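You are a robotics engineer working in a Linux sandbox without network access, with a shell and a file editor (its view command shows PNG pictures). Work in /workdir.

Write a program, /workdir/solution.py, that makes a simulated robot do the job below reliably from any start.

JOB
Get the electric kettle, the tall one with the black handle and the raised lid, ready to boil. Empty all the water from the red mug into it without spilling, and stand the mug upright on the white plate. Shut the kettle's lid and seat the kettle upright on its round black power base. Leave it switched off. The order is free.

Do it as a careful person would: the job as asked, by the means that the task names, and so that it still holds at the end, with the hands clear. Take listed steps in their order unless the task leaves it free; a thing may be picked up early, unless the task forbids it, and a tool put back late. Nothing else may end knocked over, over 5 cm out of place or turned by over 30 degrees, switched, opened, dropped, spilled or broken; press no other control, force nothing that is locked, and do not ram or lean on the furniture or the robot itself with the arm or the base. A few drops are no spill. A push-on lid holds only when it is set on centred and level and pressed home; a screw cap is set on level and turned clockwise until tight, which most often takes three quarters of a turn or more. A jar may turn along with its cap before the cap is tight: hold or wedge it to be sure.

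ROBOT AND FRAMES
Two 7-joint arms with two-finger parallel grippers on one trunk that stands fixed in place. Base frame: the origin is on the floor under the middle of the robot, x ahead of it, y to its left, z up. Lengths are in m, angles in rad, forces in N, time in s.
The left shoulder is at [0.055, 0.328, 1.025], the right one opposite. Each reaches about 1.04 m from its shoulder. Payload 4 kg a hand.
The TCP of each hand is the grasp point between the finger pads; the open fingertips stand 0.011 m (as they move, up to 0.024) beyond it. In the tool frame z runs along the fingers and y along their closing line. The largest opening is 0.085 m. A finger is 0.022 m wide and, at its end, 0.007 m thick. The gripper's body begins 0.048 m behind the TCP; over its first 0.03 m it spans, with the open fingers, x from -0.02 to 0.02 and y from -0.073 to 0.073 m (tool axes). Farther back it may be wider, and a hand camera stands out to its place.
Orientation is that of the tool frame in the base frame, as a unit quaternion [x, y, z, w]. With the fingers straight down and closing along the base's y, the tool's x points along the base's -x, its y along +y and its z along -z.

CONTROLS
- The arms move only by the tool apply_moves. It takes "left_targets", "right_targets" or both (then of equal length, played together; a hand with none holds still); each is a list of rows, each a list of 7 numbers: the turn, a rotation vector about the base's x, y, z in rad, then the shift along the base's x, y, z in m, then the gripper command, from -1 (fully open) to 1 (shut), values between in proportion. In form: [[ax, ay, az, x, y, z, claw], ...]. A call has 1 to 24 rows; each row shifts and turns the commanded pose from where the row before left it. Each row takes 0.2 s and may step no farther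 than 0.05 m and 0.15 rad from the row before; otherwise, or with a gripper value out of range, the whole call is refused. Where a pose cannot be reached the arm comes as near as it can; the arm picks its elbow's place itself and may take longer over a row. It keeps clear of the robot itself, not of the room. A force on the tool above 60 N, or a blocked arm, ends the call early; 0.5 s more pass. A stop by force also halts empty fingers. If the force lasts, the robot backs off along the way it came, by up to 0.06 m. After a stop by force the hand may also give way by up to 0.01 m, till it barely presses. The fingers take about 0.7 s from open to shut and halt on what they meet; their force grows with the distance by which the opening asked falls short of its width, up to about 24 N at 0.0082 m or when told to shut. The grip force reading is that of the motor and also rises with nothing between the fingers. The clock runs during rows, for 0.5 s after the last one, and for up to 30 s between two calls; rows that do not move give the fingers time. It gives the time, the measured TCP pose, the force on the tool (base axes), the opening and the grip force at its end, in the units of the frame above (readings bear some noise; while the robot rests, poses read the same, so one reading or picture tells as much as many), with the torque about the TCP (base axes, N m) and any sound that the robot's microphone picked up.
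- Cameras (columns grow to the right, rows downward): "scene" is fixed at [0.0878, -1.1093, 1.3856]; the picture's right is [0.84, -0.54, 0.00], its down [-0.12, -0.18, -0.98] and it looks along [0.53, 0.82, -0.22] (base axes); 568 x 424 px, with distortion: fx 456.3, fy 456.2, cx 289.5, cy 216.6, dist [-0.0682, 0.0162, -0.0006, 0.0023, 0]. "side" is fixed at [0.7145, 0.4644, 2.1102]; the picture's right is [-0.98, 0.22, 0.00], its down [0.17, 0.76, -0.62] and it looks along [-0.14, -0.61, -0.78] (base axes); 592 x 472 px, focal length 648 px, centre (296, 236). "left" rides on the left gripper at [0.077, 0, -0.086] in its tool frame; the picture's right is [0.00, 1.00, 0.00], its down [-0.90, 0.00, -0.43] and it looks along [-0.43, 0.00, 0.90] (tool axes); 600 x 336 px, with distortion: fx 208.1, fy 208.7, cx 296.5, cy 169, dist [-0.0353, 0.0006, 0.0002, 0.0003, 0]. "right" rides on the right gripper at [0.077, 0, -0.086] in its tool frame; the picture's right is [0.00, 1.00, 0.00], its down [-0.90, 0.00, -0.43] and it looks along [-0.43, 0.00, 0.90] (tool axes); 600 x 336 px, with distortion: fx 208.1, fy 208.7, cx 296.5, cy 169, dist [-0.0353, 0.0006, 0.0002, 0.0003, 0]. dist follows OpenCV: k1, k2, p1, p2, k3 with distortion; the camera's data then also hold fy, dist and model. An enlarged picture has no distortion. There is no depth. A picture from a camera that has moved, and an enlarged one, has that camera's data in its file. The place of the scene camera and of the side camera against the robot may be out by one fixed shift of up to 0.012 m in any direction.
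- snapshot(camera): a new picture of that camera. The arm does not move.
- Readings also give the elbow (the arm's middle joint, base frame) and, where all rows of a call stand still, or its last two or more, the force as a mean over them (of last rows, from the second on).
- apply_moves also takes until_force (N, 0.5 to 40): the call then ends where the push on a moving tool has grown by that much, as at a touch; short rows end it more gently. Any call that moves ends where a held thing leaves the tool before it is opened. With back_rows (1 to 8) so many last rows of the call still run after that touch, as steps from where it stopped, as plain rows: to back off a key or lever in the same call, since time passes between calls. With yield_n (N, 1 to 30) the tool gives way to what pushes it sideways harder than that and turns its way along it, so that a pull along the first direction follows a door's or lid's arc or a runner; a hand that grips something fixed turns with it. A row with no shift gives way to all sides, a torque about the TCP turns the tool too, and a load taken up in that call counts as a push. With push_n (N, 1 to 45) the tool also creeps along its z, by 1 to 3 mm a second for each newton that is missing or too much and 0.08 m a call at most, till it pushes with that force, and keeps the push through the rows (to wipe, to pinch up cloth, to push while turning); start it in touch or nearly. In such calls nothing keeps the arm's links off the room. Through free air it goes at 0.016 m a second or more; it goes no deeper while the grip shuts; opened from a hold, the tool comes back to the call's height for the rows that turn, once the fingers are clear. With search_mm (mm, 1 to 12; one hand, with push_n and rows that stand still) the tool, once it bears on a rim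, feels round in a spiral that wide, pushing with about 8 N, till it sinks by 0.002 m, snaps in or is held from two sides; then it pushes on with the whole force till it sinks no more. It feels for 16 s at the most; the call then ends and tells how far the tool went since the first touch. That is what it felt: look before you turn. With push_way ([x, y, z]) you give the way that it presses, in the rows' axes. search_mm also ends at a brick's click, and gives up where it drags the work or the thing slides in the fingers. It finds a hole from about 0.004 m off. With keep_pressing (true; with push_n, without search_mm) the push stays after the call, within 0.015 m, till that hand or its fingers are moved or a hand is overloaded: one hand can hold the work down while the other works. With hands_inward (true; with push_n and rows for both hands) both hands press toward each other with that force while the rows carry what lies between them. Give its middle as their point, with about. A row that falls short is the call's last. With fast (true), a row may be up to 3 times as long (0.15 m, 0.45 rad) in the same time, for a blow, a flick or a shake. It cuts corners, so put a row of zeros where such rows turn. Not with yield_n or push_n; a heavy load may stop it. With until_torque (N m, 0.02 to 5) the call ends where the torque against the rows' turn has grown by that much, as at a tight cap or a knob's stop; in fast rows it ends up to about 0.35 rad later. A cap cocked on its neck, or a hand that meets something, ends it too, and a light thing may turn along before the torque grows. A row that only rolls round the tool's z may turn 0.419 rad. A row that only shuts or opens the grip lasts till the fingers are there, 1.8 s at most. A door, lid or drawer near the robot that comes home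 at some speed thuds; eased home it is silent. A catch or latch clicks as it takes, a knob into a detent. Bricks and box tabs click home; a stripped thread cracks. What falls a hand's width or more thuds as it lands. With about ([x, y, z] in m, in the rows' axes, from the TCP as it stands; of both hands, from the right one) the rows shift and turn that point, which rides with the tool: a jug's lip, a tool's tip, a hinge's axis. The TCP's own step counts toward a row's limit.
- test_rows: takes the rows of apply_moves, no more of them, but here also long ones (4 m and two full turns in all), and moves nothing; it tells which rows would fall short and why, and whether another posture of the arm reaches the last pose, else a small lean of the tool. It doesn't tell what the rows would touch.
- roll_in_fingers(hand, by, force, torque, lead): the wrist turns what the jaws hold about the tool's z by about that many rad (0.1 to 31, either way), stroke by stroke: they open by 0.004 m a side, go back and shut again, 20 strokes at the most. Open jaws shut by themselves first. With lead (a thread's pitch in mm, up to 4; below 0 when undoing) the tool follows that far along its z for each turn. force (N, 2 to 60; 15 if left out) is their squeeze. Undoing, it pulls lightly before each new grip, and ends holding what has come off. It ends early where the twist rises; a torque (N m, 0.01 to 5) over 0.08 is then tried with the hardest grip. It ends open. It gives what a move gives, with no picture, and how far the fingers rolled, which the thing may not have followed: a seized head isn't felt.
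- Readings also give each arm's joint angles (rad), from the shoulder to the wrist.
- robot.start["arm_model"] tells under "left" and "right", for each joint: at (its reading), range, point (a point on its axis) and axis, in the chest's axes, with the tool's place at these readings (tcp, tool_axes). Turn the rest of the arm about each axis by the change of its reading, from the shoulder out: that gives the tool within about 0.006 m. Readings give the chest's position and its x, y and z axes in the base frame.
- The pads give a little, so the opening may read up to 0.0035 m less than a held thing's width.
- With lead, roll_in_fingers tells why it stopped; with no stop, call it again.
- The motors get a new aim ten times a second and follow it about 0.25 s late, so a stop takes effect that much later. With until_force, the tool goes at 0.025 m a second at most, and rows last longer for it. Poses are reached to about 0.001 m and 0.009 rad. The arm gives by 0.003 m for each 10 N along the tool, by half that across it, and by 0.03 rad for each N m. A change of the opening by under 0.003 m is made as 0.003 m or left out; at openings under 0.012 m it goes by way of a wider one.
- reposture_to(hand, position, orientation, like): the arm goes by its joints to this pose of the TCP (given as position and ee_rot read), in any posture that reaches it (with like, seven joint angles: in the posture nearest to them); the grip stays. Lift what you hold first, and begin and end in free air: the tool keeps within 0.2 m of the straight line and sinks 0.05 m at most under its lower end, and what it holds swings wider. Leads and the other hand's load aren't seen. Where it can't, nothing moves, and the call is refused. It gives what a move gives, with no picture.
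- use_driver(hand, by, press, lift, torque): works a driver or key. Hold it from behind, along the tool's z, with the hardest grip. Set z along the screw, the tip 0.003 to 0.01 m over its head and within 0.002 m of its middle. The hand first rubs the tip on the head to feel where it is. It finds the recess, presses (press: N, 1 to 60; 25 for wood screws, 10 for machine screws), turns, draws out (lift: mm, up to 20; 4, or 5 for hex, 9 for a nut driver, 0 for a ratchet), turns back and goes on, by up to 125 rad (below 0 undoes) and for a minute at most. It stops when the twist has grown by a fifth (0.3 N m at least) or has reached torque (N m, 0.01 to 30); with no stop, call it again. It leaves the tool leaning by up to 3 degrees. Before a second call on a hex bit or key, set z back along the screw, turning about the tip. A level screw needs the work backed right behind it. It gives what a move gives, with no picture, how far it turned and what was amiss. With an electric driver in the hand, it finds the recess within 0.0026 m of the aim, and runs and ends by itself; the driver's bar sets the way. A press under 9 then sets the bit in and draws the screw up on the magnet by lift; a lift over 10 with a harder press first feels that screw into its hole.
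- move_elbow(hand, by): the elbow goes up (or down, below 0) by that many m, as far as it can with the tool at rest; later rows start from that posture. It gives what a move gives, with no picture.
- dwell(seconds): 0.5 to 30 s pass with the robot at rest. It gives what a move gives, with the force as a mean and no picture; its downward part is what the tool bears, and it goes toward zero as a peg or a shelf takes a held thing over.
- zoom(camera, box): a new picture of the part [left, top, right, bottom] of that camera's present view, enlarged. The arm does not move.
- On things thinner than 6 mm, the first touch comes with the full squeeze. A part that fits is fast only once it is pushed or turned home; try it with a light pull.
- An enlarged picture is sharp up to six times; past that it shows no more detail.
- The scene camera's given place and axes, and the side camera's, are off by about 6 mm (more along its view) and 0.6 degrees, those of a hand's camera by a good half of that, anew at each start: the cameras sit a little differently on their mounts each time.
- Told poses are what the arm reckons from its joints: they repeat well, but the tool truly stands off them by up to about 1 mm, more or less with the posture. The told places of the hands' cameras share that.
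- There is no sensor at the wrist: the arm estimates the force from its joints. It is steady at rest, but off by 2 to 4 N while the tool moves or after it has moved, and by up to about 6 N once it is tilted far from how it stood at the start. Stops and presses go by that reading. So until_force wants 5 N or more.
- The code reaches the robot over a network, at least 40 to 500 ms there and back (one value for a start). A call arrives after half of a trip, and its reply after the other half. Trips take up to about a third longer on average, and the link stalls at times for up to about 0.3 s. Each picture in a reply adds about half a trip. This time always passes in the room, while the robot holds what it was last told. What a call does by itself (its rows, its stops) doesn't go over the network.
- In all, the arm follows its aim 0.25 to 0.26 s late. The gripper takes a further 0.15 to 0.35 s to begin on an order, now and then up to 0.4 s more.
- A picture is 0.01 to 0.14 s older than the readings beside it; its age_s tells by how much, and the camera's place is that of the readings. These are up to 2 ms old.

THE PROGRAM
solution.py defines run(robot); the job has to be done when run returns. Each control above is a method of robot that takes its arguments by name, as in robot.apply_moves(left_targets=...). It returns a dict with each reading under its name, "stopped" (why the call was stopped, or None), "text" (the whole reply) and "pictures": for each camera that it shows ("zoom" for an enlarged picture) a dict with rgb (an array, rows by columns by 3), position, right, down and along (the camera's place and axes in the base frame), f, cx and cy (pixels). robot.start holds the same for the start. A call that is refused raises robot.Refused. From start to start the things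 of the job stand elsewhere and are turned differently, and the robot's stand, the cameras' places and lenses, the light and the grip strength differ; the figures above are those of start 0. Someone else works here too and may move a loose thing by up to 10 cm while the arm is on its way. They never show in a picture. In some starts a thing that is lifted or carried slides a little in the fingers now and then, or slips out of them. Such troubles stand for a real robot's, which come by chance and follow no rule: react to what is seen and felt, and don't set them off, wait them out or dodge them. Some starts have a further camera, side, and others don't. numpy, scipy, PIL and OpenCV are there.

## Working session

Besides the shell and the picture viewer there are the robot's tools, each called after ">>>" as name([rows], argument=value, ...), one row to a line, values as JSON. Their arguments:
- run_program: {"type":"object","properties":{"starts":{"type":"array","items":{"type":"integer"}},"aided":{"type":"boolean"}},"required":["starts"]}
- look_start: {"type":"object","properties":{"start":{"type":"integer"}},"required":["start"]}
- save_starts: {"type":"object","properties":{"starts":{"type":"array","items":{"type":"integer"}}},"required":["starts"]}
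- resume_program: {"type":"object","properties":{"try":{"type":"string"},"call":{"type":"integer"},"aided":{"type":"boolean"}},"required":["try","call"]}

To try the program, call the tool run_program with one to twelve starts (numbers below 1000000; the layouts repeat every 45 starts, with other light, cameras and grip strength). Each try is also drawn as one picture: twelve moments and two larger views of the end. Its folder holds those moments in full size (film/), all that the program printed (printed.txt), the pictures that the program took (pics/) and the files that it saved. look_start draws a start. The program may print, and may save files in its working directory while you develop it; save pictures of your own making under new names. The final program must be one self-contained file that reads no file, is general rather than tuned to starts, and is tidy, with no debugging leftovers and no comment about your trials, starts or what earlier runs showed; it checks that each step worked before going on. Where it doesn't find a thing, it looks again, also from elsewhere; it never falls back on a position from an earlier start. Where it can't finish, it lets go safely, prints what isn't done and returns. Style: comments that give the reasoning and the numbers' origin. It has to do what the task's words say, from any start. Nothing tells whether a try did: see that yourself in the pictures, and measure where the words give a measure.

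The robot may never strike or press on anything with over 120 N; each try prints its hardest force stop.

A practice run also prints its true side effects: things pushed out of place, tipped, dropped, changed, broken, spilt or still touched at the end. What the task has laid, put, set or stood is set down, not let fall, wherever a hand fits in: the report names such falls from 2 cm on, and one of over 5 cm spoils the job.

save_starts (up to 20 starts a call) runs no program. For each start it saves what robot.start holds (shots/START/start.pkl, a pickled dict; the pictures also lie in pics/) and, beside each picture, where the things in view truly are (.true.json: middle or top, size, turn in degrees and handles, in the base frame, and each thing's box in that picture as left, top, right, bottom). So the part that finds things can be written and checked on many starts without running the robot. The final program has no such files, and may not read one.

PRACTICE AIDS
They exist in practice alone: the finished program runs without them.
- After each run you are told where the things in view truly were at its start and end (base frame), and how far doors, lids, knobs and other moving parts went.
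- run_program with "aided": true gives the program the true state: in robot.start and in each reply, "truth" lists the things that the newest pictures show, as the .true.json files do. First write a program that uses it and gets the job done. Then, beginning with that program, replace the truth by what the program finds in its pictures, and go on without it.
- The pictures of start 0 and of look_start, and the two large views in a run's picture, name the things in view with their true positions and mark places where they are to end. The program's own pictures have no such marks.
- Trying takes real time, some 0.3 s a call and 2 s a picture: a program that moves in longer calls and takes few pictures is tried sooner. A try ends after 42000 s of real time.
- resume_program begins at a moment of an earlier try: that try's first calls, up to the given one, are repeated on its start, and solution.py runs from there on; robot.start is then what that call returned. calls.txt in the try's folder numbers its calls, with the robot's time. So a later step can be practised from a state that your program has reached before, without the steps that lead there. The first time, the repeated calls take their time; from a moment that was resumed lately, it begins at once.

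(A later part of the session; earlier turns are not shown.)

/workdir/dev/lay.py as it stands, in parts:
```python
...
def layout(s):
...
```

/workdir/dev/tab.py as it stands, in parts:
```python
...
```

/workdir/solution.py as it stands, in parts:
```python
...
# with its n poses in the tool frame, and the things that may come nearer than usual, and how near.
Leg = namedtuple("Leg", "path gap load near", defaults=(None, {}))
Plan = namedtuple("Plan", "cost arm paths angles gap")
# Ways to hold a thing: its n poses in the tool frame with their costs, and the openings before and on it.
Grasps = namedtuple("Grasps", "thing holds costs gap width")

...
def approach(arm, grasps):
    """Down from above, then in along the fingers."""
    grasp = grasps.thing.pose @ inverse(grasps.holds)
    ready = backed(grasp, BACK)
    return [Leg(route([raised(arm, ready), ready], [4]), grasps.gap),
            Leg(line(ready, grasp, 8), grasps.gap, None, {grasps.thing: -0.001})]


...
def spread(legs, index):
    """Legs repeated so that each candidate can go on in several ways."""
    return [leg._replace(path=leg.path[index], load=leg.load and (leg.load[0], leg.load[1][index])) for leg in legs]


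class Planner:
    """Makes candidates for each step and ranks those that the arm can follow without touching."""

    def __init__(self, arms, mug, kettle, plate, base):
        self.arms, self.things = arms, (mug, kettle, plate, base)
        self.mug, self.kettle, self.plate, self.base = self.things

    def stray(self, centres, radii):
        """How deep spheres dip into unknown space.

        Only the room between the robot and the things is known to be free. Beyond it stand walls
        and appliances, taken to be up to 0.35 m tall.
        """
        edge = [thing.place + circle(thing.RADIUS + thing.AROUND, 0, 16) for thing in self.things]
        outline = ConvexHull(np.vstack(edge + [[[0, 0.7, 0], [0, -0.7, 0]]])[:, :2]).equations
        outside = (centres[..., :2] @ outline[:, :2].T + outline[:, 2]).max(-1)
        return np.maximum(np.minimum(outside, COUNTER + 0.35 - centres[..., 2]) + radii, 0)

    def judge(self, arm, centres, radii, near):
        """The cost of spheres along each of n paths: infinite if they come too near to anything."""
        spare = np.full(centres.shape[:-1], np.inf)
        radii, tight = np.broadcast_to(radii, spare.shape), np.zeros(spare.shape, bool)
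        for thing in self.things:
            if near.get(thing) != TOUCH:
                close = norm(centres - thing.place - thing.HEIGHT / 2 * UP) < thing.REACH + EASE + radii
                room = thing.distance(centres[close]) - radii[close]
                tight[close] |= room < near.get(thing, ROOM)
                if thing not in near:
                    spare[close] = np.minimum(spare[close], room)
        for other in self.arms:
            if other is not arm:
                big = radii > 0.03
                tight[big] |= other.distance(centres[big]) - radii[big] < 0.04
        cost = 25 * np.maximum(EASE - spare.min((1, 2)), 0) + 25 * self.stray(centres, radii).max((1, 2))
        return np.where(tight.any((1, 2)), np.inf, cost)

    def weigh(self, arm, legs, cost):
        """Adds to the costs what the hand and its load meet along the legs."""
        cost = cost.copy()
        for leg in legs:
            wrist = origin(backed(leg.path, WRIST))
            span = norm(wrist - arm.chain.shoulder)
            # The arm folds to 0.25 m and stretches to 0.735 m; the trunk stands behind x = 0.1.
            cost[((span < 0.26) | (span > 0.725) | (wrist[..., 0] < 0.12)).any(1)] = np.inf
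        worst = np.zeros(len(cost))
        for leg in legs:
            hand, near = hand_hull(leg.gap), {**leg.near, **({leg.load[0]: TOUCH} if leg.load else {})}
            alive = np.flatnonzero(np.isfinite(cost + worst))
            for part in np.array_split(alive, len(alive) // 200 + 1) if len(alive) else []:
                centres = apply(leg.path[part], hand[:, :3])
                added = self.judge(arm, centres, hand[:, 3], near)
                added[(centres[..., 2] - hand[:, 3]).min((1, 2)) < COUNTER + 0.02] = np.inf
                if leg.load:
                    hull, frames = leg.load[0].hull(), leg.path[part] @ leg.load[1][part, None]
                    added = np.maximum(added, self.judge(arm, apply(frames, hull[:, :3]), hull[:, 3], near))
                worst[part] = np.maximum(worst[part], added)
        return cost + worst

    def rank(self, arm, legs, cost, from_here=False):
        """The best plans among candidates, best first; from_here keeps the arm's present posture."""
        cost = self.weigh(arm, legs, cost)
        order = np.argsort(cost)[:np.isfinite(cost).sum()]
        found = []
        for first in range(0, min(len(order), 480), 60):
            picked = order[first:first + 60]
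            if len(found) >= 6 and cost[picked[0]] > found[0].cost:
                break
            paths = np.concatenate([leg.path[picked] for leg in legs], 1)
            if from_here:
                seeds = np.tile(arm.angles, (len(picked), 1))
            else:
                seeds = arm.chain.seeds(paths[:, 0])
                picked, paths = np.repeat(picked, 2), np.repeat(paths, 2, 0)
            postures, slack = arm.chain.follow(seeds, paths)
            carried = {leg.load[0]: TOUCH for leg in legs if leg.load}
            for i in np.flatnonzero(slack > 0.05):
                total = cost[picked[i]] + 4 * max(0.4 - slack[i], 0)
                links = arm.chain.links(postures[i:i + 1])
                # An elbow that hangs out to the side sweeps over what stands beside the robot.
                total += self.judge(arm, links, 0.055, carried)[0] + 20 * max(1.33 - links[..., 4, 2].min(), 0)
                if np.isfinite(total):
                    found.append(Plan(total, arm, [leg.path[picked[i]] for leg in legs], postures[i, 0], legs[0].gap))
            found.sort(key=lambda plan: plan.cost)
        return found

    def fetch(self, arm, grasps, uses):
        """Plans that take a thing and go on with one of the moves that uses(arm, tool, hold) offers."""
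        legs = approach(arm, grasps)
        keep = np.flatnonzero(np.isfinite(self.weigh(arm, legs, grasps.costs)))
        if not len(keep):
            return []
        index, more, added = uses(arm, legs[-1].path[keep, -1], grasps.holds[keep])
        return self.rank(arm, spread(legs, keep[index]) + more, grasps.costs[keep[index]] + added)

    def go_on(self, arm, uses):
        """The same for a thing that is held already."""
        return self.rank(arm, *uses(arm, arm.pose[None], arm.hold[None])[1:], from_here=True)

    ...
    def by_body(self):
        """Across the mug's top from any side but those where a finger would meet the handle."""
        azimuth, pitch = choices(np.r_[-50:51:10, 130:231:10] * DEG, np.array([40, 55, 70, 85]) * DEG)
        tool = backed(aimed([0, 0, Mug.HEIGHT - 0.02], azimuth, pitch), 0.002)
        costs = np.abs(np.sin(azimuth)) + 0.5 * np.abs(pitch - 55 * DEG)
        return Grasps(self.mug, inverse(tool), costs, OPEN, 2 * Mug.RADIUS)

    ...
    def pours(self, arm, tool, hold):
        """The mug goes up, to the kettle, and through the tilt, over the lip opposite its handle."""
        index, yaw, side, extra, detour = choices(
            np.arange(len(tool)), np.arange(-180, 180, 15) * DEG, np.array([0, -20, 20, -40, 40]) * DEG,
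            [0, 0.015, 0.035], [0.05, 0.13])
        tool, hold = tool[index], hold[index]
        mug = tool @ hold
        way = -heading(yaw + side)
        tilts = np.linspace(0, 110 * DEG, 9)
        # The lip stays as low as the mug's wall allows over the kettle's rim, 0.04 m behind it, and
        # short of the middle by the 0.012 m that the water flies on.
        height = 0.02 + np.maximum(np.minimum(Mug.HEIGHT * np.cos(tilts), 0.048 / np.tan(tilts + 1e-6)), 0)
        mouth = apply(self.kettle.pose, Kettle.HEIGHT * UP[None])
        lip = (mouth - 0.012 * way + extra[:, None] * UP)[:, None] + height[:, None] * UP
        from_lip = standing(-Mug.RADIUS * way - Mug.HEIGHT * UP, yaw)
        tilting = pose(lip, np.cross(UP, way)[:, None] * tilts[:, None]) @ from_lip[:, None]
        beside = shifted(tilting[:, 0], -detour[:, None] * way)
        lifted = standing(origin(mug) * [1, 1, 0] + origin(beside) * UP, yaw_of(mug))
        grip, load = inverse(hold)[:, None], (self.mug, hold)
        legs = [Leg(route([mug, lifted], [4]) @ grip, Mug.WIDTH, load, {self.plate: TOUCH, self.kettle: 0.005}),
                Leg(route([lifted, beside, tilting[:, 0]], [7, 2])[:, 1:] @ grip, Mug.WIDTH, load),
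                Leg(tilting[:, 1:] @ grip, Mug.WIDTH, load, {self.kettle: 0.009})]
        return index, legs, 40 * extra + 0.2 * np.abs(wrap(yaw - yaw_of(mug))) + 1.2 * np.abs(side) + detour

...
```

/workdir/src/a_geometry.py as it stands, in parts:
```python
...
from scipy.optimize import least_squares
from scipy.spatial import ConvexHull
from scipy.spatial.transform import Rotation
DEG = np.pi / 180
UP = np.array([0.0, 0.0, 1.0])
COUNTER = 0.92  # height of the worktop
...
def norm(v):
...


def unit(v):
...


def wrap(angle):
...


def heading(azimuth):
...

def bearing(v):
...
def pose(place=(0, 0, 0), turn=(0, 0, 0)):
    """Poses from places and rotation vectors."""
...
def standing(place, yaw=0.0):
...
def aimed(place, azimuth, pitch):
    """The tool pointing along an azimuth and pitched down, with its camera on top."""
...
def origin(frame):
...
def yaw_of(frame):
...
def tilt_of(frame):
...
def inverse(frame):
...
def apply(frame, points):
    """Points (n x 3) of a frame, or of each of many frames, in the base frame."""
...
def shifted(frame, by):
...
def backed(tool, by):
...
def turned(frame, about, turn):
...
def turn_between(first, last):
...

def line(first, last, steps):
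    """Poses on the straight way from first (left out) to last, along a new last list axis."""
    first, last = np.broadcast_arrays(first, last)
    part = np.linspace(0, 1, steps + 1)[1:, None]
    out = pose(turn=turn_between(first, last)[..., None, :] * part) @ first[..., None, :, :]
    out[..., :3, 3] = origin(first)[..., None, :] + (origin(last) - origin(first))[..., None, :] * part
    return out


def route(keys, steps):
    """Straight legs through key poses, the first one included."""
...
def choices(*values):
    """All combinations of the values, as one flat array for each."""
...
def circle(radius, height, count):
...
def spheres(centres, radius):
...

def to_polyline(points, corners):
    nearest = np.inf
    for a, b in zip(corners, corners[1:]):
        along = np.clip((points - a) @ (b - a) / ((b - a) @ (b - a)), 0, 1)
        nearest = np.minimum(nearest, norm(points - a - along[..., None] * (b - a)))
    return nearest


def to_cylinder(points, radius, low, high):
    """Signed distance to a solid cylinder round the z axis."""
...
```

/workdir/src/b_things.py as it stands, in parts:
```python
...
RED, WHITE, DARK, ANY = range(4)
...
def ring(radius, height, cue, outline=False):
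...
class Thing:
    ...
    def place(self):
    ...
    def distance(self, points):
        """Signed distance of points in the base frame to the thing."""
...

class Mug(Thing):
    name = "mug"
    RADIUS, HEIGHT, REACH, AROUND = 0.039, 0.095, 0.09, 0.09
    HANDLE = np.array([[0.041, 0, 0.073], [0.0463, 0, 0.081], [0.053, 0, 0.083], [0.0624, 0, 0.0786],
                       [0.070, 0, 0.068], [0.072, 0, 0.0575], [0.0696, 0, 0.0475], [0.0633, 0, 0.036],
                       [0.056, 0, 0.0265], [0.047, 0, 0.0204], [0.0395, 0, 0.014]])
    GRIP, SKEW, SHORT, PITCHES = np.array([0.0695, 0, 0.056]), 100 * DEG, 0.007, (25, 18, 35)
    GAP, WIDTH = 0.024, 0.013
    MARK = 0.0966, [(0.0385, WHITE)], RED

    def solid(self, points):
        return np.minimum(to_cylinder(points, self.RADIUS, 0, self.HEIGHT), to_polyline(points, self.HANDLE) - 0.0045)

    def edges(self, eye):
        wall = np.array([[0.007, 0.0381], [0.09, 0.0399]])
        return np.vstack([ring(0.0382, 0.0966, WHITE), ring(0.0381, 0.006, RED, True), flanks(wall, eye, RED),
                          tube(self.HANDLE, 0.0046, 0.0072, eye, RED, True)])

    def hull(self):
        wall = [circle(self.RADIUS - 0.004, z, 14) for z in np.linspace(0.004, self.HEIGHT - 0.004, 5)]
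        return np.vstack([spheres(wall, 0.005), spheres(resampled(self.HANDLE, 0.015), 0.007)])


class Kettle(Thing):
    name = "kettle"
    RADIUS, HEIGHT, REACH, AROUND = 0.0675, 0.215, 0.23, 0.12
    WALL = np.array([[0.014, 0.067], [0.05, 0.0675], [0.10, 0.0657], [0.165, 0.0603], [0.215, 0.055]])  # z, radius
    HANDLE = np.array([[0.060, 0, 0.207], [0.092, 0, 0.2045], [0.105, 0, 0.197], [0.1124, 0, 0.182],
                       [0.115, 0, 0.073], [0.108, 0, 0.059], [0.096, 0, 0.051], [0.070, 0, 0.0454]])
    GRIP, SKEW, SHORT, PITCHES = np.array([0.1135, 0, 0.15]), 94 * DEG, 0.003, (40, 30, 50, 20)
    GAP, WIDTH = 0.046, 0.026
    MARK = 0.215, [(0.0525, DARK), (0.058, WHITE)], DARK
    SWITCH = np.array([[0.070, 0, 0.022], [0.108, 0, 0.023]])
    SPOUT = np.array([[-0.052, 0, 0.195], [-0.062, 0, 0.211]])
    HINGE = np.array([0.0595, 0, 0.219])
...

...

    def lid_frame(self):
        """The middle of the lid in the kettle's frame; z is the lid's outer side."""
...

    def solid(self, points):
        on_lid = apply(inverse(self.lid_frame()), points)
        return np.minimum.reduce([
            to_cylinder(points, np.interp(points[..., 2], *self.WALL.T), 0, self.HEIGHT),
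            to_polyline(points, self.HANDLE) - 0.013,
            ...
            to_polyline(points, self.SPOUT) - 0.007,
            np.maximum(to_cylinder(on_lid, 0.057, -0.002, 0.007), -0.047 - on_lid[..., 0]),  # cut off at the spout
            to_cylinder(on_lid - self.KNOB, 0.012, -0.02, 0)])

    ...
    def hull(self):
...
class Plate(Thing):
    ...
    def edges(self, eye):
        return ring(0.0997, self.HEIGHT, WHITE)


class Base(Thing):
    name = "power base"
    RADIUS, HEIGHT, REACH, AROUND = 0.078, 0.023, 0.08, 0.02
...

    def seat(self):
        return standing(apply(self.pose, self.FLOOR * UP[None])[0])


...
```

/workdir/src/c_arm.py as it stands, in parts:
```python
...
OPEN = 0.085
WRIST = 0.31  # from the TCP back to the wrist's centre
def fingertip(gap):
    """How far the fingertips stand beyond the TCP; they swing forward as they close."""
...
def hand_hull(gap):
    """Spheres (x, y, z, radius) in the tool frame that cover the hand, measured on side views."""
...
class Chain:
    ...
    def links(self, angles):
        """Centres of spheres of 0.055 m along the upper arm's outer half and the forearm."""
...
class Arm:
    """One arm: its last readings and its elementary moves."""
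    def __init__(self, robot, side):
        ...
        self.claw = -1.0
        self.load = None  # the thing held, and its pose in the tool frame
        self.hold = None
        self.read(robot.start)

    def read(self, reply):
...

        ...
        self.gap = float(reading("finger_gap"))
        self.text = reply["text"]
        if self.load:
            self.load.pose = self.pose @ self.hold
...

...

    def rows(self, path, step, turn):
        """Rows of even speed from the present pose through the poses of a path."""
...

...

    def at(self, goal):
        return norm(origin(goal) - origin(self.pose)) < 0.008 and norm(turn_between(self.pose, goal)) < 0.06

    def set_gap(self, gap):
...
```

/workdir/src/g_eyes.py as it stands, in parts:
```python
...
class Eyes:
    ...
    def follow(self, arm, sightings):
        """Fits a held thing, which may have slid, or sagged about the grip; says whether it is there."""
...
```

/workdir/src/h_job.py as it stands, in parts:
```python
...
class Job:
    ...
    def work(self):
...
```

```bash
cd /workdir; mkdir -p old; cp -r src old/src_1300
python3 - <<'E'
import re
p='/workdir/src/b_things.py'; s=open(p).read()
s=s.replace('''class Mug(Thing):
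    name = "mug"
    RADIUS, HEIGHT, REACH, AROUND = 0.039, 0.095, 0.09, 0.09
''','''class Vessel(Thing):
    """A thing that is carried by its handle.

    It is gripped at GRIP, from SKEW to either side of the handle's direction, with the TCP SHORT of
    the bar. The fingers go in opened to GAP and shut to WIDTH. FOOT is the radius that it stands on.
    """

    def bottom(self, frame):
        return origin(frame)[..., 2] - self.FOOT * np.sin(tilt_of(frame))

    def at_height(self, frame, bottom):
        return shifted(frame, (bottom - self.bottom(frame))[..., None] * UP)

    def landing(self, hanging, rest):
        """How it meets its resting place if it hangs aslant: with the foot's lowest point in place."""
        frame = standing([0, 0, 0], yaw_of(rest) - yaw_of(hanging)) @ hanging
        low = -self.FOOT * unit((inverse(rest) @ frame)[..., 2:3, :3] * [1, 1, 0])
        return shifted(frame, (apply(rest, low) - apply(frame, low))[..., 0, :])


class Mug(Vessel):
    name = "mug"
    RADIUS, HEIGHT, REACH, AROUND, FOOT = 0.039, 0.095, 0.09, 0.09, 0.037
''')
s=s.replace('''    MARK = 0.0966, [(0.0385, WHITE)], RED

''','''    MARK = 0.0966, [(0.0385, WHITE)], RED
    WEIGHT, RISE = 2, 0.015  # when empty, in N; a lift by this much lets it tip by 8 degrees at most

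    def carried(self, frame):
        """It is kept level, however it sags in the fingers."""
        return standing(origin(frame), yaw_of(frame))

''')
s=s.replace('''class Kettle(Thing):
    name = "kettle"
    RADIUS, HEIGHT, REACH, AROUND = 0.0675, 0.215, 0.23, 0.12
''','''class Kettle(Vessel):
    name = "kettle"
    RADIUS, HEIGHT, REACH, AROUND, FOOT = 0.0675, 0.215, 0.23, 0.12, 0.064
''')
s=s.replace('''    SWITCH = np.array([[0.070''','''    WEIGHT, RISE = 17, 0.03
    SWITCH = np.array([[0.070''')
s=s.replace('''    def lid_frame(self):''','''    def carried(self, frame):
        """It is left to hang as it does: levelling it would only pry the fingers apart."""
        return frame

    def lid_frame(self):''')
s=s.replace('''        on_lid = apply(inverse(self.lid_frame()), points)
''','''        on_lid = apply(inverse(self.lid_frame()), points)
        dome = 0.009 * np.maximum(1 - (norm(on_lid[..., :2]) / 0.057) ** 2, 0)
''').replace('to_cylinder(on_lid, 0.057, -0.002, 0.007)','to_cylinder(on_lid, 0.057, -0.002, dome)')
s=s.replace('''    def seat(self):
        return standing(apply(self.pose, self.FLOOR * UP[None])[0])
''','''    def seat(self):
        return self.pose @ pose(self.FLOOR * UP, [0, 0, -yaw_of(self.pose)])
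''')
s=s.replace('''        return ring(0.0997, self.HEIGHT, WHITE)
''','''        return ring(0.0997, self.HEIGHT, WHITE)

    def seat(self):
        return standing(self.place + self.FLOOR * UP)
''')
open(p,'w').write(s)

p='/workdir/src/c_arm.py'; s=open(p).read()
a=s.index('    def hull(self):'); b=s.index('    def rows(self')
s=s[:a]+'''    def hull(self):
        return np.vstack([placed_spheres(hand_hull(self.gap), self.pose), spheres(self.chain.links(self.angles), 0.055)])

'''+s[b:]
s=s.replace('''        self.load = None  # the thing held, and its pose in the tool frame
        self.hold = None
''','''        self.load = self.hold = None  # the thing held, and its pose in the tool frame
        self.heard = ""
''')
s=s.replace('''        self.text = reply["text"]
''','''        self.heard += " ".join(row for row in reply["text"].splitlines() if row.startswith("heard"))
''')
s=s.replace('''    def at(self, goal):
        return norm(origin(goal) - origin(self.pose)) < 0.008 and norm(turn_between(self.pose, goal)) < 0.06
''','''    def at(self, goal):
        return alike(self.pose, goal, 0.008, 0.06)
''')
open(p,'w').write(s)

p='/workdir/src/a_geometry.py'; s=open(p).read()
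s=s.replace('''def line(first, last, steps):''','''def alike(first, last, shift, turn):
    return norm(origin(last) - origin(first)) < shift and norm(turn_between(first, last)) < turn


def line(first, last, steps):''')
s=s.replace('''def to_polyline(points''','''def placed_spheres(rows, frame):
    return np.column_stack([apply(frame, rows[:, :3]), rows[:, 3]])


def to_polyline(points''')
open(p,'w').write(s)
E
grep -n "click\|heard" -r runs/018_start2/*.txt | head; grep -n "press\|touch" runs/018_start2/out.txt | cut -c1-150; ls runs/018_start2; tail -30 runs/018_start2/out.txt | cut -c1-220
```

```text
runs/018_start2/out.txt:17:   [119] > heard: click
12:touch [ 0.0002077  -0.00070851  0.00032153] [0.3 0.5 2.4] t206.6 M([0.57, -0.489, 0.974], -70.0, 0) K([0.538, 0.02, 1.031], 152.0, 0) lid 2.9
13:press [ 7.07697557e-04 -4.08509665e-04  2.15329568e-05] [0.2 0.3 5.2] t207.7 M([0.57, -0.489, 0.974], -70.0, 0) K([0.538, 0.02, 1.031], 152.0, 0) l
14:press [ 0.0007077  -0.00060851 -0.00037847] [0.5 0.2 8.7] t208.8 M([0.57, -0.489, 0.974], -70.0, 0) K([0.538, 0.02, 1.031], 152.0, 0) lid 2.4
15:press [ 0.0007077  -0.00070851 -0.00077847] [ 0.7  0.4 11.8] t210.0 M([0.57, -0.489, 0.974], -70.0, 0) K([0.538, 0.02, 1.031], 152.0, 0) lid 2.1
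16:press [ 0.0007077  -0.00090851 -0.00107847] [ 1.9  0.  14.2] t211.2 M([0.57, -0.489, 0.974], -70.0, 0) K([0.538, 0.02, 1.031], 152.0, 0) lid 2.0
18:press [ 0.0015077  -0.00120851 -0.00367847] [ 2.6 -1.  15.4] t212.3 M([0.57, -0.489, 0.974], -70.0, 0) K([0.538, 0.02, 1.031], 152.0, 0) lid -0.0
calls.txt
film
film.png
log.pkl
out.txt
pics
printed.txt
solution.py
-- survey
-- empty_mug
carry 0.0772 None t102.2 M([0.544, -0.176, 0.982], -28.0, 0) K([0.538, 0.02, 1.031], 153.0, 0) lid 81.9
carry 0.0772 None t115.9 M([0.576, -0.038, 1.3], 30.0, 0) K([0.538, 0.02, 1.031], 153.0, 0) lid 81.9
MUG SLID [ 0.0004 -0.0002 -0.0077] 0 0.15127101196508802
carry 0.0772 None t125.8 M([0.576, -0.072, 1.282], 18.0, 55) K([0.538, 0.02, 1.031], 153.0, 0) lid 81.9
carry 0.0772 None t134.2 M([0.577, -0.053, 1.305], -14.0, 110) K([0.538, 0.02, 1.031], 153.0, 0) lid 81.9
carry 0.0772 None t145.6 M([0.574, -0.099, 1.3], 30.0, 0) K([0.538, 0.02, 1.031], 153.0, 0) lid 81.9
-- place_mug
carry 0.0772 None t161.6 M([0.57, -0.488, 0.998], -70.0, 0) K([0.538, 0.02, 1.031], 153.0, 0) lid 81.9
-- shut_lid
touch [ 0.0002077  -0.00070851  0.00032153] [0.3 0.5 2.4] t206.6 M([0.57, -0.489, 0.974], -70.0, 0) K([0.538, 0.02, 1.031], 152.0, 0) lid 2.9
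press [ 7.07697557e-04 -4.08509665e-04  2.15329568e-05] [0.2 0.3 5.2] t207.7 M([0.57, -0.489, 0.974], -70.0, 0) K([0.538, 0.02, 1.031], 152.0, 0) lid 2.6
press [ 0.0007077  -0.00060851 -0.00037847] [0.5 0.2 8.7] t208.8 M([0.57, -0.489, 0.974], -70.0, 0) K([0.538, 0.02, 1.031], 152.0, 0) lid 2.4
press [ 0.0007077  -0.00070851 -0.00077847] [ 0.7  0.4 11.8] t210.0 M([0.57, -0.489, 0.974], -70.0, 0) K([0.538, 0.02, 1.031], 152.0, 0) lid 2.1
press [ 0.0007077  -0.00090851 -0.00107847] [ 1.9  0.  14.2] t211.2 M([0.57, -0.489, 0.974], -70.0, 0) K([0.538, 0.02, 1.031], 152.0, 0) lid 2.0
   [119] > heard: click
press [ 0.0015077  -0.00120851 -0.00367847] [ 2.6 -1.  15.4] t212.3 M([0.57, -0.489, 0.974], -70.0, 0) K([0.538, 0.02, 1.031], 152.0, 0) lid -0.0
-- seat_kettle
carry 0.0312 None t242.9 M([0.57, -0.489, 0.974], -70.0, 0) K([0.524, 0.026, 1.044], 151.0, 9) lid -0.0
carry 0.0359 None t246.3 M([0.57, -0.489, 0.974], -70.0, 0) K([0.496, 0.03, 1.044], 149.0, 10) lid -0.0
carry 0.0395 None t251.7 M([0.57, -0.489, 0.974], -70.0, 0) K([0.47, 0.028, 1.042], 147.0, 8) lid -0.0
carry 0.0416 None t269.5 M([0.57, -0.489, 0.974], -70.0, 0) K([0.686, -0.585, 1.067], 70.0, 8) lid -0.0
carry 0.0416 None t274.0 M([0.57, -0.489, 0.974], -70.0, 0) K([0.678, -0.583, 1.068], 64.0, 4) lid -0.0
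carry 0.0416 None t278.3 M([0.57, -0.489, 0.974], -70.0, 0) K([0.687, -0.588, 1.061], 61.0, 2) lid -0.0
down [  1.7   0.2 -10.1] t282.5 M([0.57, -0.489, 0.974], -70.0, 0) K([0.686, -0.587, 1.049], 61.0, 3) lid -0.0 [ 0.68   -0.615   0.9195]
seated [-0.0132  0.0043  0.0201] t290.1 M([0.57, -0.489, 0.974], -70.0, 0) K([0.686, -0.586, 1.049], 61.0, 3) lid -0.0
```

```bash
cd /workdir; cat > src/d_plan.py <<'E'


# ---------------------------------------------------------------- planning

# A stretch of each of n candidate moves: the tool's poses (n x m), the opening, the thing carried
# with its n poses in the tool frame, and the things that may come nearer than usual, and how near.
Leg = namedtuple("Leg", "path gap load near", defaults=(None, {}))
Plan = namedtuple("Plan", "cost arm paths angles gap")
# Ways to hold a thing: its n poses in the tool frame with their costs, and the openings before and on it.
Grasps = namedtuple("Grasps", "thing holds costs gap width")

ROOM, EASE = 0.012, 0.04  # the least clearance allowed, and the one past which more is worth nothing
TOUCH = -1.0  # the clearance allowed to a thing that is meant to be touched
BACK = 0.1  # from this far back the hand goes in for a grasp
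HIGH = 1.33  # the raised lid ends at 1.24, and a change of posture may sink the tool by 0.05
POUR = 112 * DEG  # the mug runs dry at about 100 degrees

# Places high over the front of the worktop from which a hand sees it: TCP, azimuth, pitch.
# The first one is where the hand waits and watches while the other one works.
LOOKOUTS = {side: [aimed(place, azimuth * DEG, pitch * DEG) for place, azimuth, pitch in rows] for side, rows in {
    "right": [([0.45, -0.58, 1.36], 30, 30), ([0.45, -0.33, 1.35], 0, 50), ([0.50, -0.06, 1.35], 10, 50),
              ([0.58, -0.30, 1.35], -30, 45), ([0.45, -0.62, 1.35], -5, 45)],
    "left": [([0.52, 0.36, 1.36], -62, 20), ([0.40, 0.24, 1.38], -40, 35), ([0.68, 0.26, 1.36], -80, 22)]}.items()}


def pitch_of(tool):
    return np.arcsin(np.clip(-tool[..., 2, 2], -1, 1))


def raised(arm, tool):
    """The tool taken up above all things; made less steep, and drawn in, as the arm needs to get there."""
    outward = heading(bearing(origin(tool) - arm.chain.shoulder))
    steep = np.maximum(pitch_of(tool) - 55 * DEG, 0)
    tool = turned(tool, origin(tool), steep[..., None] * np.cross(outward, UP))
    lift = np.maximum(HIGH - origin(tool)[..., 2], 0)[..., None] * UP
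    wrist = origin(backed(tool, WRIST)) + lift - arm.chain.shoulder
    span = np.sqrt(np.maximum(0.66 ** 2 - wrist[..., 2] ** 2, 0.3 ** 2))
    excess = np.maximum(norm(wrist[..., :2]) - span, 0)
    return shifted(tool, lift - excess[..., None] * heading(bearing(wrist)))


def approach(arm, grasps):
    """Down from above, then in along the fingers."""
    grasp = grasps.thing.pose @ inverse(grasps.holds)
    ready = backed(grasp, BACK)
    return [Leg(route([raised(arm, ready), ready], [4]), grasps.gap),
            Leg(line(ready, grasp, 8), grasps.gap, None, {grasps.thing: -0.001})]


def retreat(arm, grasp, gap, thing):
    ready = backed(grasp, BACK)
    return [Leg(route([grasp, ready, raised(arm, ready)], [4, 4])[:, 1:], gap, None, {thing: TOUCH})]


def spread(legs, index):
    """Legs repeated so that each candidate can go on in several ways."""
    return [leg._replace(path=leg.path[index], load=leg.load and (leg.load[0], leg.load[1][index])) for leg in legs]


class Planner:
    """Makes candidates for each step and ranks those that the arm can follow without touching."""

    def __init__(self, arms, things):
        self.arms, self.things = arms, things
        self.mug, self.kettle, self.plate, self.base = things
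        self.waiting = {}  # for each arm, the spheres that cover the other one at its first lookout
        for arm, other in zip(arms, arms[::-1]):
            tool = LOOKOUTS[other.side][0]
            hull = np.vstack([placed_spheres(hand_hull(OPEN), tool),
                              spheres(other.chain.links(other.chain.postures(tool)[0]), 0.055)])
            self.waiting[arm] = np.vstack([hull[hull[:, 3] > 0.02], spheres(origin(backed(tool, 0.035)), 0.07)])

    def stray(self, centres, radii):
        """How deep spheres dip into unknown space.

        Only the room between the robot and the things is known to be free. Beyond it stand walls
        and appliances, taken to be up to 0.35 m tall.
        """
        edge = [thing.place + circle(thing.RADIUS + thing.AROUND, 0, 16) for thing in self.things]
        outline = ConvexHull(np.vstack(edge + [[[0, 0.7, 0], [0, -0.7, 0]]])[:, :2]).equations
        outside = (centres[..., :2] @ outline[:, :2].T + outline[:, 2]).max(-1)
        return np.maximum(np.minimum(outside, COUNTER + 0.35 - centres[..., 2]) + radii, 0)

    def snug(self, hull):
        """Clearances for a move out of a tight spot: what is near the spheres already may stay as near."""
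        rooms = {thing: (thing.distance(hull[:, :3]) - hull[:, 3]).min() - 0.003 for thing in self.things}
        return {thing: room for thing, room in rooms.items() if room < ROOM}

    def judge(self, arm, centres, radii, near):
        """The cost of spheres along each of n paths: infinite if they come too near to anything."""
        spare = np.full(centres.shape[:-1], np.inf)
        radii, tight = np.broadcast_to(radii, spare.shape), np.zeros(spare.shape, bool)
        for thing in self.things:
            if near.get(thing) != TOUCH:
                close = norm(centres - thing.middle) < thing.REACH + EASE + radii
                room = thing.distance(centres[close]) - radii[close]
                tight[close] |= room < near.get(thing, ROOM)
                if thing not in near:
                    spare[close] = np.minimum(spare[close], room)
        big, other = radii > 0.03, self.waiting[arm]
        tight[big] |= (cdist(centres[big], other[:, :3]) - other[:, 3]).min(1) - radii[big] < 0.04
        cost = 25 * np.maximum(EASE - spare.min((1, 2)), 0) + 25 * self.stray(centres, radii).max((1, 2))
        return np.where(tight.any((1, 2)), np.inf, cost)

    def weigh(self, arm, legs, cost):
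        """Adds to the costs what the hand and its load meet along the legs."""
        cost = cost.copy()
        for leg in legs:
            wrist = origin(backed(leg.path, WRIST))
            span = norm(wrist - arm.chain.shoulder)
            # The arm folds to 0.25 m and stretches to 0.735 m; the trunk stands behind x = 0.1.
            cost[((span < 0.26) | (span > 0.725) | (wrist[..., 0] < 0.12)).any(1)] = np.inf
        worst = np.zeros(len(cost))
        for leg in legs:
            hand, near = hand_hull(leg.gap), {**leg.near, **({leg.load[0]: TOUCH} if leg.load else {})}
            alive = np.flatnonzero(np.isfinite(cost + worst))
            for part in np.array_split(alive, len(alive) // 200 + 1) if len(alive) else []:
                centres = apply(leg.path[part], hand[:, :3])
                added = self.judge(arm, centres, hand[:, 3], near)
                added[(centres[..., 2] - hand[:, 3]).min((1, 2)) < COUNTER + 0.01] = np.inf
                if leg.load:
                    hull, frames = leg.load[0].hull(), leg.path[part] @ leg.load[1][part, None]
                    added = np.maximum(added, self.judge(arm, apply(frames, hull[:, :3]), hull[:, 3], near))
                worst[part] = np.maximum(worst[part], added)
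        return cost + worst

    def rank(self, arm, legs, cost, from_here=False):
        """The best plans among candidates, best first; from_here keeps the arm's present posture."""
        cost = self.weigh(arm, legs, cost)
        order = np.argsort(cost)[:np.isfinite(cost).sum()]
        found = []
        for first in range(0, min(len(order), 480), 60):
            picked = order[first:first + 60]
            if len(found) >= 6 and cost[picked[0]] > found[0].cost:
                break
            paths = np.concatenate([leg.path[picked] for leg in legs], 1)
            if from_here:
                seeds = np.tile(arm.angles, (len(picked), 1))
            else:
                seeds = arm.chain.seeds(paths[:, 0])
                picked, paths = np.repeat(picked, 2), np.repeat(paths, 2, 0)
            postures, slack = arm.chain.follow(seeds, paths)
            good = np.flatnonzero(slack > (0 if from_here else 0.05))
            if len(good):
                links = arm.chain.links(postures[good])
                totals = cost[picked[good]] + 4 * np.maximum(0.4 - slack[good], 0)
                totals += self.judge(arm, links, 0.055, {leg.load[0]: TOUCH for leg in legs if leg.load})
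                # An elbow that hangs out to the side sweeps over what stands beside the robot.
                totals += 20 * np.maximum(1.33 - links[..., 4, 2].min(1), 0)
                found += [Plan(total, arm, [leg.path[picked[i]] for leg in legs], postures[i, 0], legs[0].gap)
                          for total, i in zip(totals, good) if np.isfinite(total)]
                found.sort(key=lambda plan: plan.cost)
        return found

    def fetch(self, arm, grasps, uses):
        """Plans that take a thing and go on with one of the moves that uses(arm, tool, hold) offers."""
        legs = approach(arm, grasps)
        keep = np.flatnonzero(np.isfinite(self.weigh(arm, legs, grasps.costs)))
        if not len(keep):
            return []
        index, more, added = uses(arm, legs[-1].path[keep, -1], grasps.holds[keep])
        return self.rank(arm, spread(legs, keep[index]) + more, grasps.costs[keep[index]] + added)

    def go_on(self, arm, uses):
        """The same for a thing that is held already."""
        return self.rank(arm, *uses(arm, arm.pose[None], arm.hold[None])[1:], from_here=True)

    def exits(self, arm):
        """Ways for an empty hand out from between the things and up.

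        A finger in a handle's loop leaves it most freely on a flat way; so flat ways come first.
        """
        slope, length = choices(np.array([0, 0.5, 1, 1.6]) * pitch_of(arm.pose), [0.07, 0.11, 0.04, 0])
        way = np.sin(slope)[:, None] * UP - np.cos(slope)[:, None] * heading(bearing(arm.pose[:3, 2]))
        clear = shifted(arm.pose, length[:, None] * way)
        near = self.snug(placed_spheres(hand_hull(arm.gap), arm.pose))
        legs = [Leg(line(arm.pose, clear, 8), arm.gap, None, near), Leg(line(clear, raised(arm, clear), 8), arm.gap)]
        return self.rank(arm, legs, np.abs(slope - 0.5 * pitch_of(arm.pose)) + 5 * np.abs(length - 0.08), from_here=True)

    # Both vessels are taken by the upright part of the handle, from the side, with one finger
    # through the loop. The jaws then close in the plane in which the weight tries to tip them and
    # hold by their shape, and the hand stays far from the water. It comes in a little from the
    # outside, which keeps its knuckle off the wall.

    def by_handle(self, thing):
        side, pitch = choices([-1, 1], np.array(thing.PITCHES) * DEG)
        tool = backed(aimed(thing.GRIP, side * thing.SKEW, pitch), thing.SHORT)
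        return Grasps(thing, inverse(tool), 1.5 * np.abs(pitch - thing.PITCHES[0] * DEG), thing.GAP, thing.WIDTH)

    def by_body(self):
        """Across the mug's top from any side but those where a finger would meet the handle."""
        azimuth, pitch = choices(np.r_[-50:51:10, 130:231:10] * DEG, np.array([40, 55, 70, 89]) * DEG)
        tool = backed(aimed([0, 0, Mug.HEIGHT - 0.02], azimuth, pitch), 0.002)
        costs = np.abs(np.sin(azimuth)) + 0.5 * np.abs(pitch - 55 * DEG)
        return Grasps(self.mug, inverse(tool), costs, OPEN, 2 * Mug.RADIUS)

    def swivels(self, grasps, yaw):
        """Turning a thing where it stands, as near to a yaw as one grasp allows."""
        thing = grasps.thing
        turns = wrap(yaw - yaw_of(thing.pose)) + np.arange(-360, 361, 10) * DEG
        turns = turns[(np.abs(turns) > 14 * DEG) & (np.abs(turns) < 200 * DEG)]
        costs = 3 * np.abs(wrap(yaw_of(thing.pose) + turns - yaw)) + 0.2 * np.abs(turns)
        near = self.snug(placed_spheres(thing.hull(), thing.pose))

        def uses(arm, tool, hold):
            index, pick = choices(np.arange(len(tool)), np.arange(len(turns)))
            turning = standing([0, 0, 0], np.outer(turns[pick], np.linspace(0, 1, 11)[1:]))
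            path = thing.pose @ turning @ inverse(hold[index])[:, None]
            legs = [Leg(path, grasps.width, (thing, hold[index]), near)]
            return index, legs + retreat(arm, path[:, -1], grasps.gap, thing), costs[pick]
        return uses

    # A carry has three legs, after each of which there is a look, and a fourth that does the work.

    def pours(self, arm, tool, hold):
        """The mug goes up, to the kettle, and through the tilt, over the lip opposite its handle."""
        index, yaw, side, extra, detour = choices(
            np.arange(len(tool)), np.arange(-180, 180, 15) * DEG, np.array([0, -20, 20, -40, 40]) * DEG,
            [0, 0.015, 0.035], [0.05, 0.13])
        tool, hold = tool[index], hold[index]
        mug = tool @ hold
        way = -heading(yaw + side)
        tilts = np.linspace(0, POUR, 9)
        # The lip stays as low as the mug's wall allows over the kettle's rim, 0.04 m behind it, and
        # short of the middle by the 0.012 m that the water flies on.
        height = 0.02 + np.maximum(np.minimum(Mug.HEIGHT * np.cos(tilts), 0.048 / np.tan(tilts + 1e-6)), 0)
        mouth = apply(self.kettle.pose, Kettle.HEIGHT * UP[None])
        lip = (mouth - 0.012 * way + extra[:, None] * UP)[:, None] + height[:, None] * UP
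        from_lip = standing(-Mug.RADIUS * way - Mug.HEIGHT * UP, yaw)
        tilting = pose(lip, np.cross(UP, way)[:, None] * tilts[:, None]) @ from_lip[:, None]
        beside = shifted(tilting[:, 0], -detour[:, None] * way)
        lifted = self.mug.at_height(self.mug.carried(mug), origin(beside)[:, 2])
        grip, load = inverse(hold)[:, None], (self.mug, hold)
        near = self.snug(placed_spheres(self.mug.hull(), self.mug.pose))
        legs = [Leg(route([mug, lifted], [4]) @ grip, Mug.WIDTH, load, {self.kettle: 0.005, **near}),
                Leg(line(lifted, beside, 7) @ grip, Mug.WIDTH, load),
                Leg(line(beside, tilting[:, 0], 2) @ grip, Mug.WIDTH, load),
                Leg(tilting[:, 1:] @ grip, Mug.WIDTH, load, {self.kettle: 0.009})]
        return index, legs, 40 * extra + 0.2 * np.abs(wrap(yaw - yaw_of(mug))) + 1.2 * np.abs(side) + detour

    def deliveries(self, thing, dish):
        """A vessel goes onto its dish, low over the worktop where there is room, and the hand away."""
        def uses(arm, tool, hold):
            index, yaw, bow, height = choices(
                np.arange(len(tool)), np.arange(-180, 180, 10) * DEG, [0, 0.06, 0.12, -0.1], [0.045, 0.135])
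            tool, hold = tool[index], hold[index]
            now = tool @ hold
            landed = thing.landing(thing.carried(now), dish.seat() @ standing([0, 0, 0], yaw))
            hover = shifted(landed, 0.03 * UP)
            level = np.maximum.reduce([COUNTER + height, thing.bottom(now), thing.bottom(hover)])
            lifted, over = thing.at_height(thing.carried(now), level), thing.at_height(hover, level)
            aside = np.cross(UP, unit(origin(over) - origin(lifted)))
            middle = shifted(line(lifted, over, 2)[:, 0], bow[:, None] * aside)
            grip, load = inverse(hold)[:, None], (thing, hold)
            near = {**self.snug(placed_spheres(thing.hull(), thing.pose)), dish: TOUCH}
            legs = [Leg(route([now, lifted], [2]) @ grip, thing.WIDTH, load, near),
                    Leg(line(lifted, middle, 6) @ grip, thing.WIDTH, load, near),
                    Leg(route([middle, over, hover], [6, 3])[:, 1:] @ grip, thing.WIDTH, load, {dish: TOUCH}),
                    Leg(line(hover, landed, 1) @ grip, thing.WIDTH, load, {self.plate: TOUCH, self.base: TOUCH})]
            cost = 2 * np.abs(bow) + 20 * (height - 0.045) + 0.15 * np.abs(wrap(yaw - yaw_of(now)))
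            if thing is self.mug:  # a handle that points at the power base would stand in the kettle's way
                cost += 0.3 * np.maximum(np.cos(yaw - bearing(self.base.place - dish.place)), 0)
            return index, legs + retreat(arm, landed @ grip[:, 0], thing.GAP, thing), cost
        return uses

    # The lid falls shut once it is pushed a little way, and latches when its knob is pressed.

    def nudges(self, arm):
        kettle = self.kettle
        azimuth, pitch = choices(np.arange(-120, 121, 15) * DEG, np.array([25, 40, 55]) * DEG)
        way = -kettle.pose[:3, 0]
        edge = apply(kettle.pose @ kettle.lid_frame(), np.array([[-0.02, 0, 0]]))[0]
        touch = backed(aimed(edge, azimuth, pitch), fingertip(0) - 0.005)
        ready, past = shifted(touch, -0.065 * way), shifted(touch, 0.03 * way)
        legs = [Leg(route([raised(arm, ready), ready], [4]), 0), Leg(line(ready, past, 4), 0, None, {kettle: TOUCH}),
                Leg(line(past, raised(arm, past), 2), 0, None, {kettle: TOUCH})]
        return self.rank(arm, legs, 0.5 * (1 - np.cos(azimuth - bearing(way))) + np.abs(pitch - 40 * DEG))

    def presses(self, arm):
        kettle = self.kettle
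        azimuth, pitch = choices(np.arange(-120, 121, 15) * DEG, np.array([35, 45, 55, 65]) * DEG)
        knob = apply(kettle.pose @ kettle.lid_frame(), Kettle.KNOB[None])[0]
        touch = backed(aimed(knob + 0.007 * UP, azimuth, pitch), fingertip(0) - 0.003)
        ready = shifted(touch, 0.035 * UP)
        legs = [Leg(route([raised(arm, ready), ready], [2]), 0), Leg(line(ready, touch, 2), 0, None, {kettle: TOUCH}),
                Leg(line(touch, raised(arm, ready), 2), 0, None, {kettle: TOUCH})]
        return self.rank(arm, legs, np.abs(pitch - 60 * DEG))
E
sed -i 's/^from scipy.optimize import least_squares\n//' src/a_geometry.py; sed -i '/^from scipy.optimize/d; s/^from scipy.spatial import ConvexHull/from scipy.spatial import ConvexHull\nfrom scipy.spatial.distance import cdist/' src/a_geometry.py
cat > dev/ptest.py <<'E'
import sys,pickle,time,glob,os
os.environ.setdefault('OMP_NUM_THREADS','1'); os.environ.setdefault('OPENBLAS_NUM_THREADS','1')
sys.path.insert(0,'/workdir/dev')
exec(''.join(open(f).read() for f in sorted(glob.glob('/workdir/src/[a-d]_*.py'))))
from lay import layout
class R: pass
def setup(s):
    r=R(); r.start=pickle.load(open(f'/workdir/shots/{s}/start.pkl','rb'))
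    arms=[Arm(r,'right'),Arm(r,'left')]
    L=layout(s); m,k,p,b=Mug(),Kettle(),Plate(),Base()
    m.pose=standing(L['M'],L['my']); k.pose=standing(L['K'],L['ky']); p.pose=standing([*L['P'][:2],.92]); b.pose=standing([*L['B'][:2],.92])
    return Planner(arms,(m,k,p,b)),L
def ap(T): z=T[:3,2]; return '%4d/%2d'%(np.degrees(bearing(z)),np.degrees(np.arcsin(-z[2])))
E
cat > dev/g4.py <<'E'
import sys; sys.path.insert(0,'/workdir/dev')
from ptest import *
# cost map of kettle deliveries over kettle yaw
print('        ',' '.join('%4d'%y for y in range(-180,180,20)))
for s in eval(sys.argv[1]):
    P,L=setup(s); r,l=P.arms; P.mug.pose=standing(P.plate.place+[0,0,.0065],-1.2); P.kettle.lid=0; row=[]; t=time.time()
    for ky in range(-180,180,20):
        P.kettle.pose=standing(L['K'],ky*DEG); f=P.fetch(r,P.by_handle(P.kettle),P.deliveries(P.kettle,P.base)); row.append('%4.1f'%f[0].cost if f else '   -')
    print('%2d %5d'%(s,L['ky']/DEG),' '.join(row),'%.0fs'%(time.time()-t),flush=True)
E
(python3 dev/g4.py "range(0,22)" > v/o1.txt & python3 dev/g4.py "range(22,45)" > v/o2.txt; wait); cat v/o1.txt v/o2.txt
```

```text
         -180 -160 -140 -120 -100  -80  -60  -40  -20    0   20   40   60   80  100  120  140  160
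 0  -170  0.4  1.7  0.7  0.1  0.1  0.2  0.2  0.3  1.5    -    -    -  2.1  0.0  0.0  0.0  0.1  0.1 11s
 1  -167  0.3  0.9  1.3  0.4  0.2  0.5  0.3  0.4  0.4  2.4    -    -  2.5  0.1  0.1  0.1  0.4  0.2 15s
 2   153  1.0  1.7  2.6  1.8  1.0  1.2  1.6  1.1  1.2  3.3    -    -  5.1  0.8  0.8  0.8  1.0  0.9 11s
 3   162  0.3  1.1  0.9  0.1  0.1  0.2  0.2  0.3  0.9    -    -    -    -  0.3  0.0  0.0  0.0  0.1 8s
 4    23  0.1  0.9  1.2  0.4  0.4  0.8  0.4  0.2  0.2  1.7    -    -  1.1  0.0  0.0  0.1  0.6  0.2 10s
 5    80  0.3  1.1  1.4  0.4  0.3  0.4  0.8  0.9  1.0  4.6    -    -    -  0.9  0.4  0.3  0.2  0.3 5s
 6    20  0.3  1.1  1.3  0.5  0.5  0.8  0.4  0.4  0.5  2.5    -    -  1.5  0.1  0.1  0.1  0.6  0.2 9s
 7    73  0.1  1.4  0.9  0.0  0.7  0.6  0.1  0.1  0.4  6.3    -    -  0.4  0.0  0.0  0.3  0.7  0.0 12s
 8     5  2.0  2.5  1.9  2.6  3.8  2.2  0.9  1.0  1.5  2.6  4.6  1.0  0.4  0.0  1.6  3.5  3.2  2.5 11s
 9  -105  0.1  1.0  1.1  0.3  0.0  0.2  0.1  0.2  0.3  3.2    -    -    -  0.1  0.0  0.0  0.0  0.1 10s
10    14  0.4  1.0  1.1  0.2  0.1  0.4  0.2  0.3  0.3  4.3    -    -  3.3  0.0  0.0  0.0  0.2  0.1 9s
11   113  0.3  1.1  0.8  0.0  0.1  0.1  0.2  0.2  1.3    -    -    -    -  0.3  0.0  0.0  0.0  0.0 7s
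12   159  0.2  1.1  1.1  0.3  0.1  0.2  0.2  0.3  0.3  4.1    -    -    -  0.3  0.0  0.0  0.1  0.1 8s
13   -94  0.2  0.6  1.3  0.4  0.0  0.4  0.2  0.2  0.2  1.7    -    -  3.6  0.0  0.0  0.0  0.3  0.1 12s
14   159  0.7  1.5  1.9  0.9  0.7  1.8  1.6  1.1  1.2  2.3    -    -  3.2  0.8  0.8  0.6  1.4  1.4 8s
15   123  0.3  1.2  0.9  0.0  0.1  0.1  0.2  0.2  0.4    -    -    -  4.2  0.0  0.0  0.0  0.0  0.1 10s
16   124  0.2  1.0  1.1  0.3  0.5  0.7  0.2  0.3  0.4  3.2    -    -  1.0  0.0  0.0  0.1  0.5  0.1 10s
17   140  0.4  1.2  0.9  0.1  0.1  0.2  0.2  0.3  0.9    -    -    -    -  0.1  0.0  0.0  0.1  0.1 10s
18     9  0.3  1.1  1.0  0.1  0.0  0.1  0.1  0.1  0.2    -    -    -  4.0  0.0  0.0  0.0  0.0  0.0 11s
19   -45  0.6  1.4  1.3  0.4  0.5  1.1  0.9  0.9  1.0  3.0    -    -  1.5  0.2  0.2  0.1  0.8  0.6 7s
20    -7  0.1  0.7  1.5  0.5  0.0  0.4  0.2  0.2  0.2  1.4    -    -  5.0  0.0  0.0  0.0  0.2  0.1 11s
21   -83  0.5  1.3  1.3  0.5  0.5  0.8  0.9  1.0  1.1  3.5    -    -    -  0.6  0.5  0.4  0.5  0.5 5s
         -180 -160 -140 -120 -100  -80  -60  -40  -20    0   20   40   60   80  100  120  140  160
22    78  0.1  1.1  1.1  0.2  0.2  0.2  0.2  0.3  0.8    -    -    -    -  0.9  0.0  0.0  0.0  0.1 7s
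23  -107  0.2  1.1  1.0  0.1  0.0  0.0  0.1  0.1  0.3    -    -    -    -  0.1  0.0  0.0  0.0  0.1 9s
24    29  0.2  1.2  1.0  0.1  0.5  0.6  0.2  0.3  0.4  4.2    -    -  0.9  0.0  0.0  0.1  0.5  0.1 9s
25   -88  0.1  1.1  1.1  0.3  0.1  0.2  0.2  0.3  0.3  4.2    -    -    -  0.1  0.0  0.0  0.0  0.1 9s
26   -87  0.2  1.0  1.2  0.5  0.1  0.2  0.2  0.3  0.3  2.9    -    -    -  0.5  0.0  0.0  0.1  0.1 10s
27   172  0.2  1.1  1.0  0.2  0.1  0.1  0.2  0.2  0.4    -    -    -    -  0.3  0.0  0.0  0.0  0.1 10s
28    74  0.3  1.2  1.1  0.2  0.2  0.3  0.6  0.9  1.6    -    -    -    -  1.5  0.2  0.2  0.2  0.3 5s
29   -16  0.1  1.2  1.0  0.2  1.1  1.1  0.4  0.2  0.5  2.2    -    -  0.5  0.0  0.0  0.4  1.0  0.5 10s
30   -10  0.1  0.9  1.7  0.3  0.2  0.2  0.2  0.4  1.3    -    -    -    -  2.2  0.0  0.0  0.0  0.1 6s
31   -96  0.1  0.8  2.1  0.2  0.1  0.1  0.2  0.4  1.5    -    -    -    -  3.4  0.0  0.0  0.0  0.1 5s
32  -174  0.3  1.2  1.2  0.3  0.9  1.0  0.3  0.4  0.6  3.2    -    -  0.8  0.1  0.1  0.4  0.8  0.3 9s
33  -173  0.2  1.1  1.0  0.2  0.1  0.2  0.2  0.3  0.6    -    -    -    -  0.9  0.0  0.0  0.1  0.1 9s
34   138  0.2  1.2  1.1  0.0  0.1  0.1  0.3  0.6  1.9    -    -    -    -  1.8  0.2  0.1  0.1  0.1 6s
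35    88  0.2  1.2  1.1  0.3  0.8  0.9  0.3  0.3  0.5  2.8    -    -  0.6  0.0  0.0  0.3  0.7  0.3 7s
36  -119  0.5  1.2  2.2  0.6  0.4  0.5  0.5  0.6  1.7    -    -    -    -  3.1  0.3  0.3  0.4  0.4 7s
37    96  1.1  1.3  0.8  0.9  1.6  1.1  0.1  0.2  0.9    -    -  1.6  0.2  0.1  0.3  1.4  1.3  0.7 9s
38  -101  0.2  0.9  1.1  0.2  0.0  0.2  0.0  0.1  0.1  3.4    -    -  4.4  0.0  0.0  0.0  0.0  0.0 12s
39   -90  0.1  1.0  1.2  0.4  0.1  0.3  0.2  0.2  0.3  2.8    -    -    -  0.1  0.0  0.0  0.0  0.1 11s
40   -24  0.1  1.0  1.2  0.4  0.2  0.2  0.2  0.2  0.5    -    -    -    -  1.0  0.0  0.0  0.0  0.1 6s
41  -180  0.2  1.2  1.2  0.3  0.3  0.4  0.7  0.9  1.9    -    -    -    -  1.2  0.3  0.2  0.1  0.2 6s
42    39  0.3  1.4  1.3  0.5  1.6  1.6  0.7  0.4  0.8  2.1    -  3.7  0.7  0.1  0.1  0.8  1.3  0.9 11s
43   166  0.4  1.1  1.0  0.1  0.1  0.4  0.2  0.3  0.3  5.0    -    -  2.8  0.0  0.0  0.0  0.2  0.1 10s
44    47  0.2  1.4  0.9  0.2  0.2  0.3  0.2  0.3  0.6    -    -    -  1.6  0.0  0.0  0.0  0.2  0.1 8s
```

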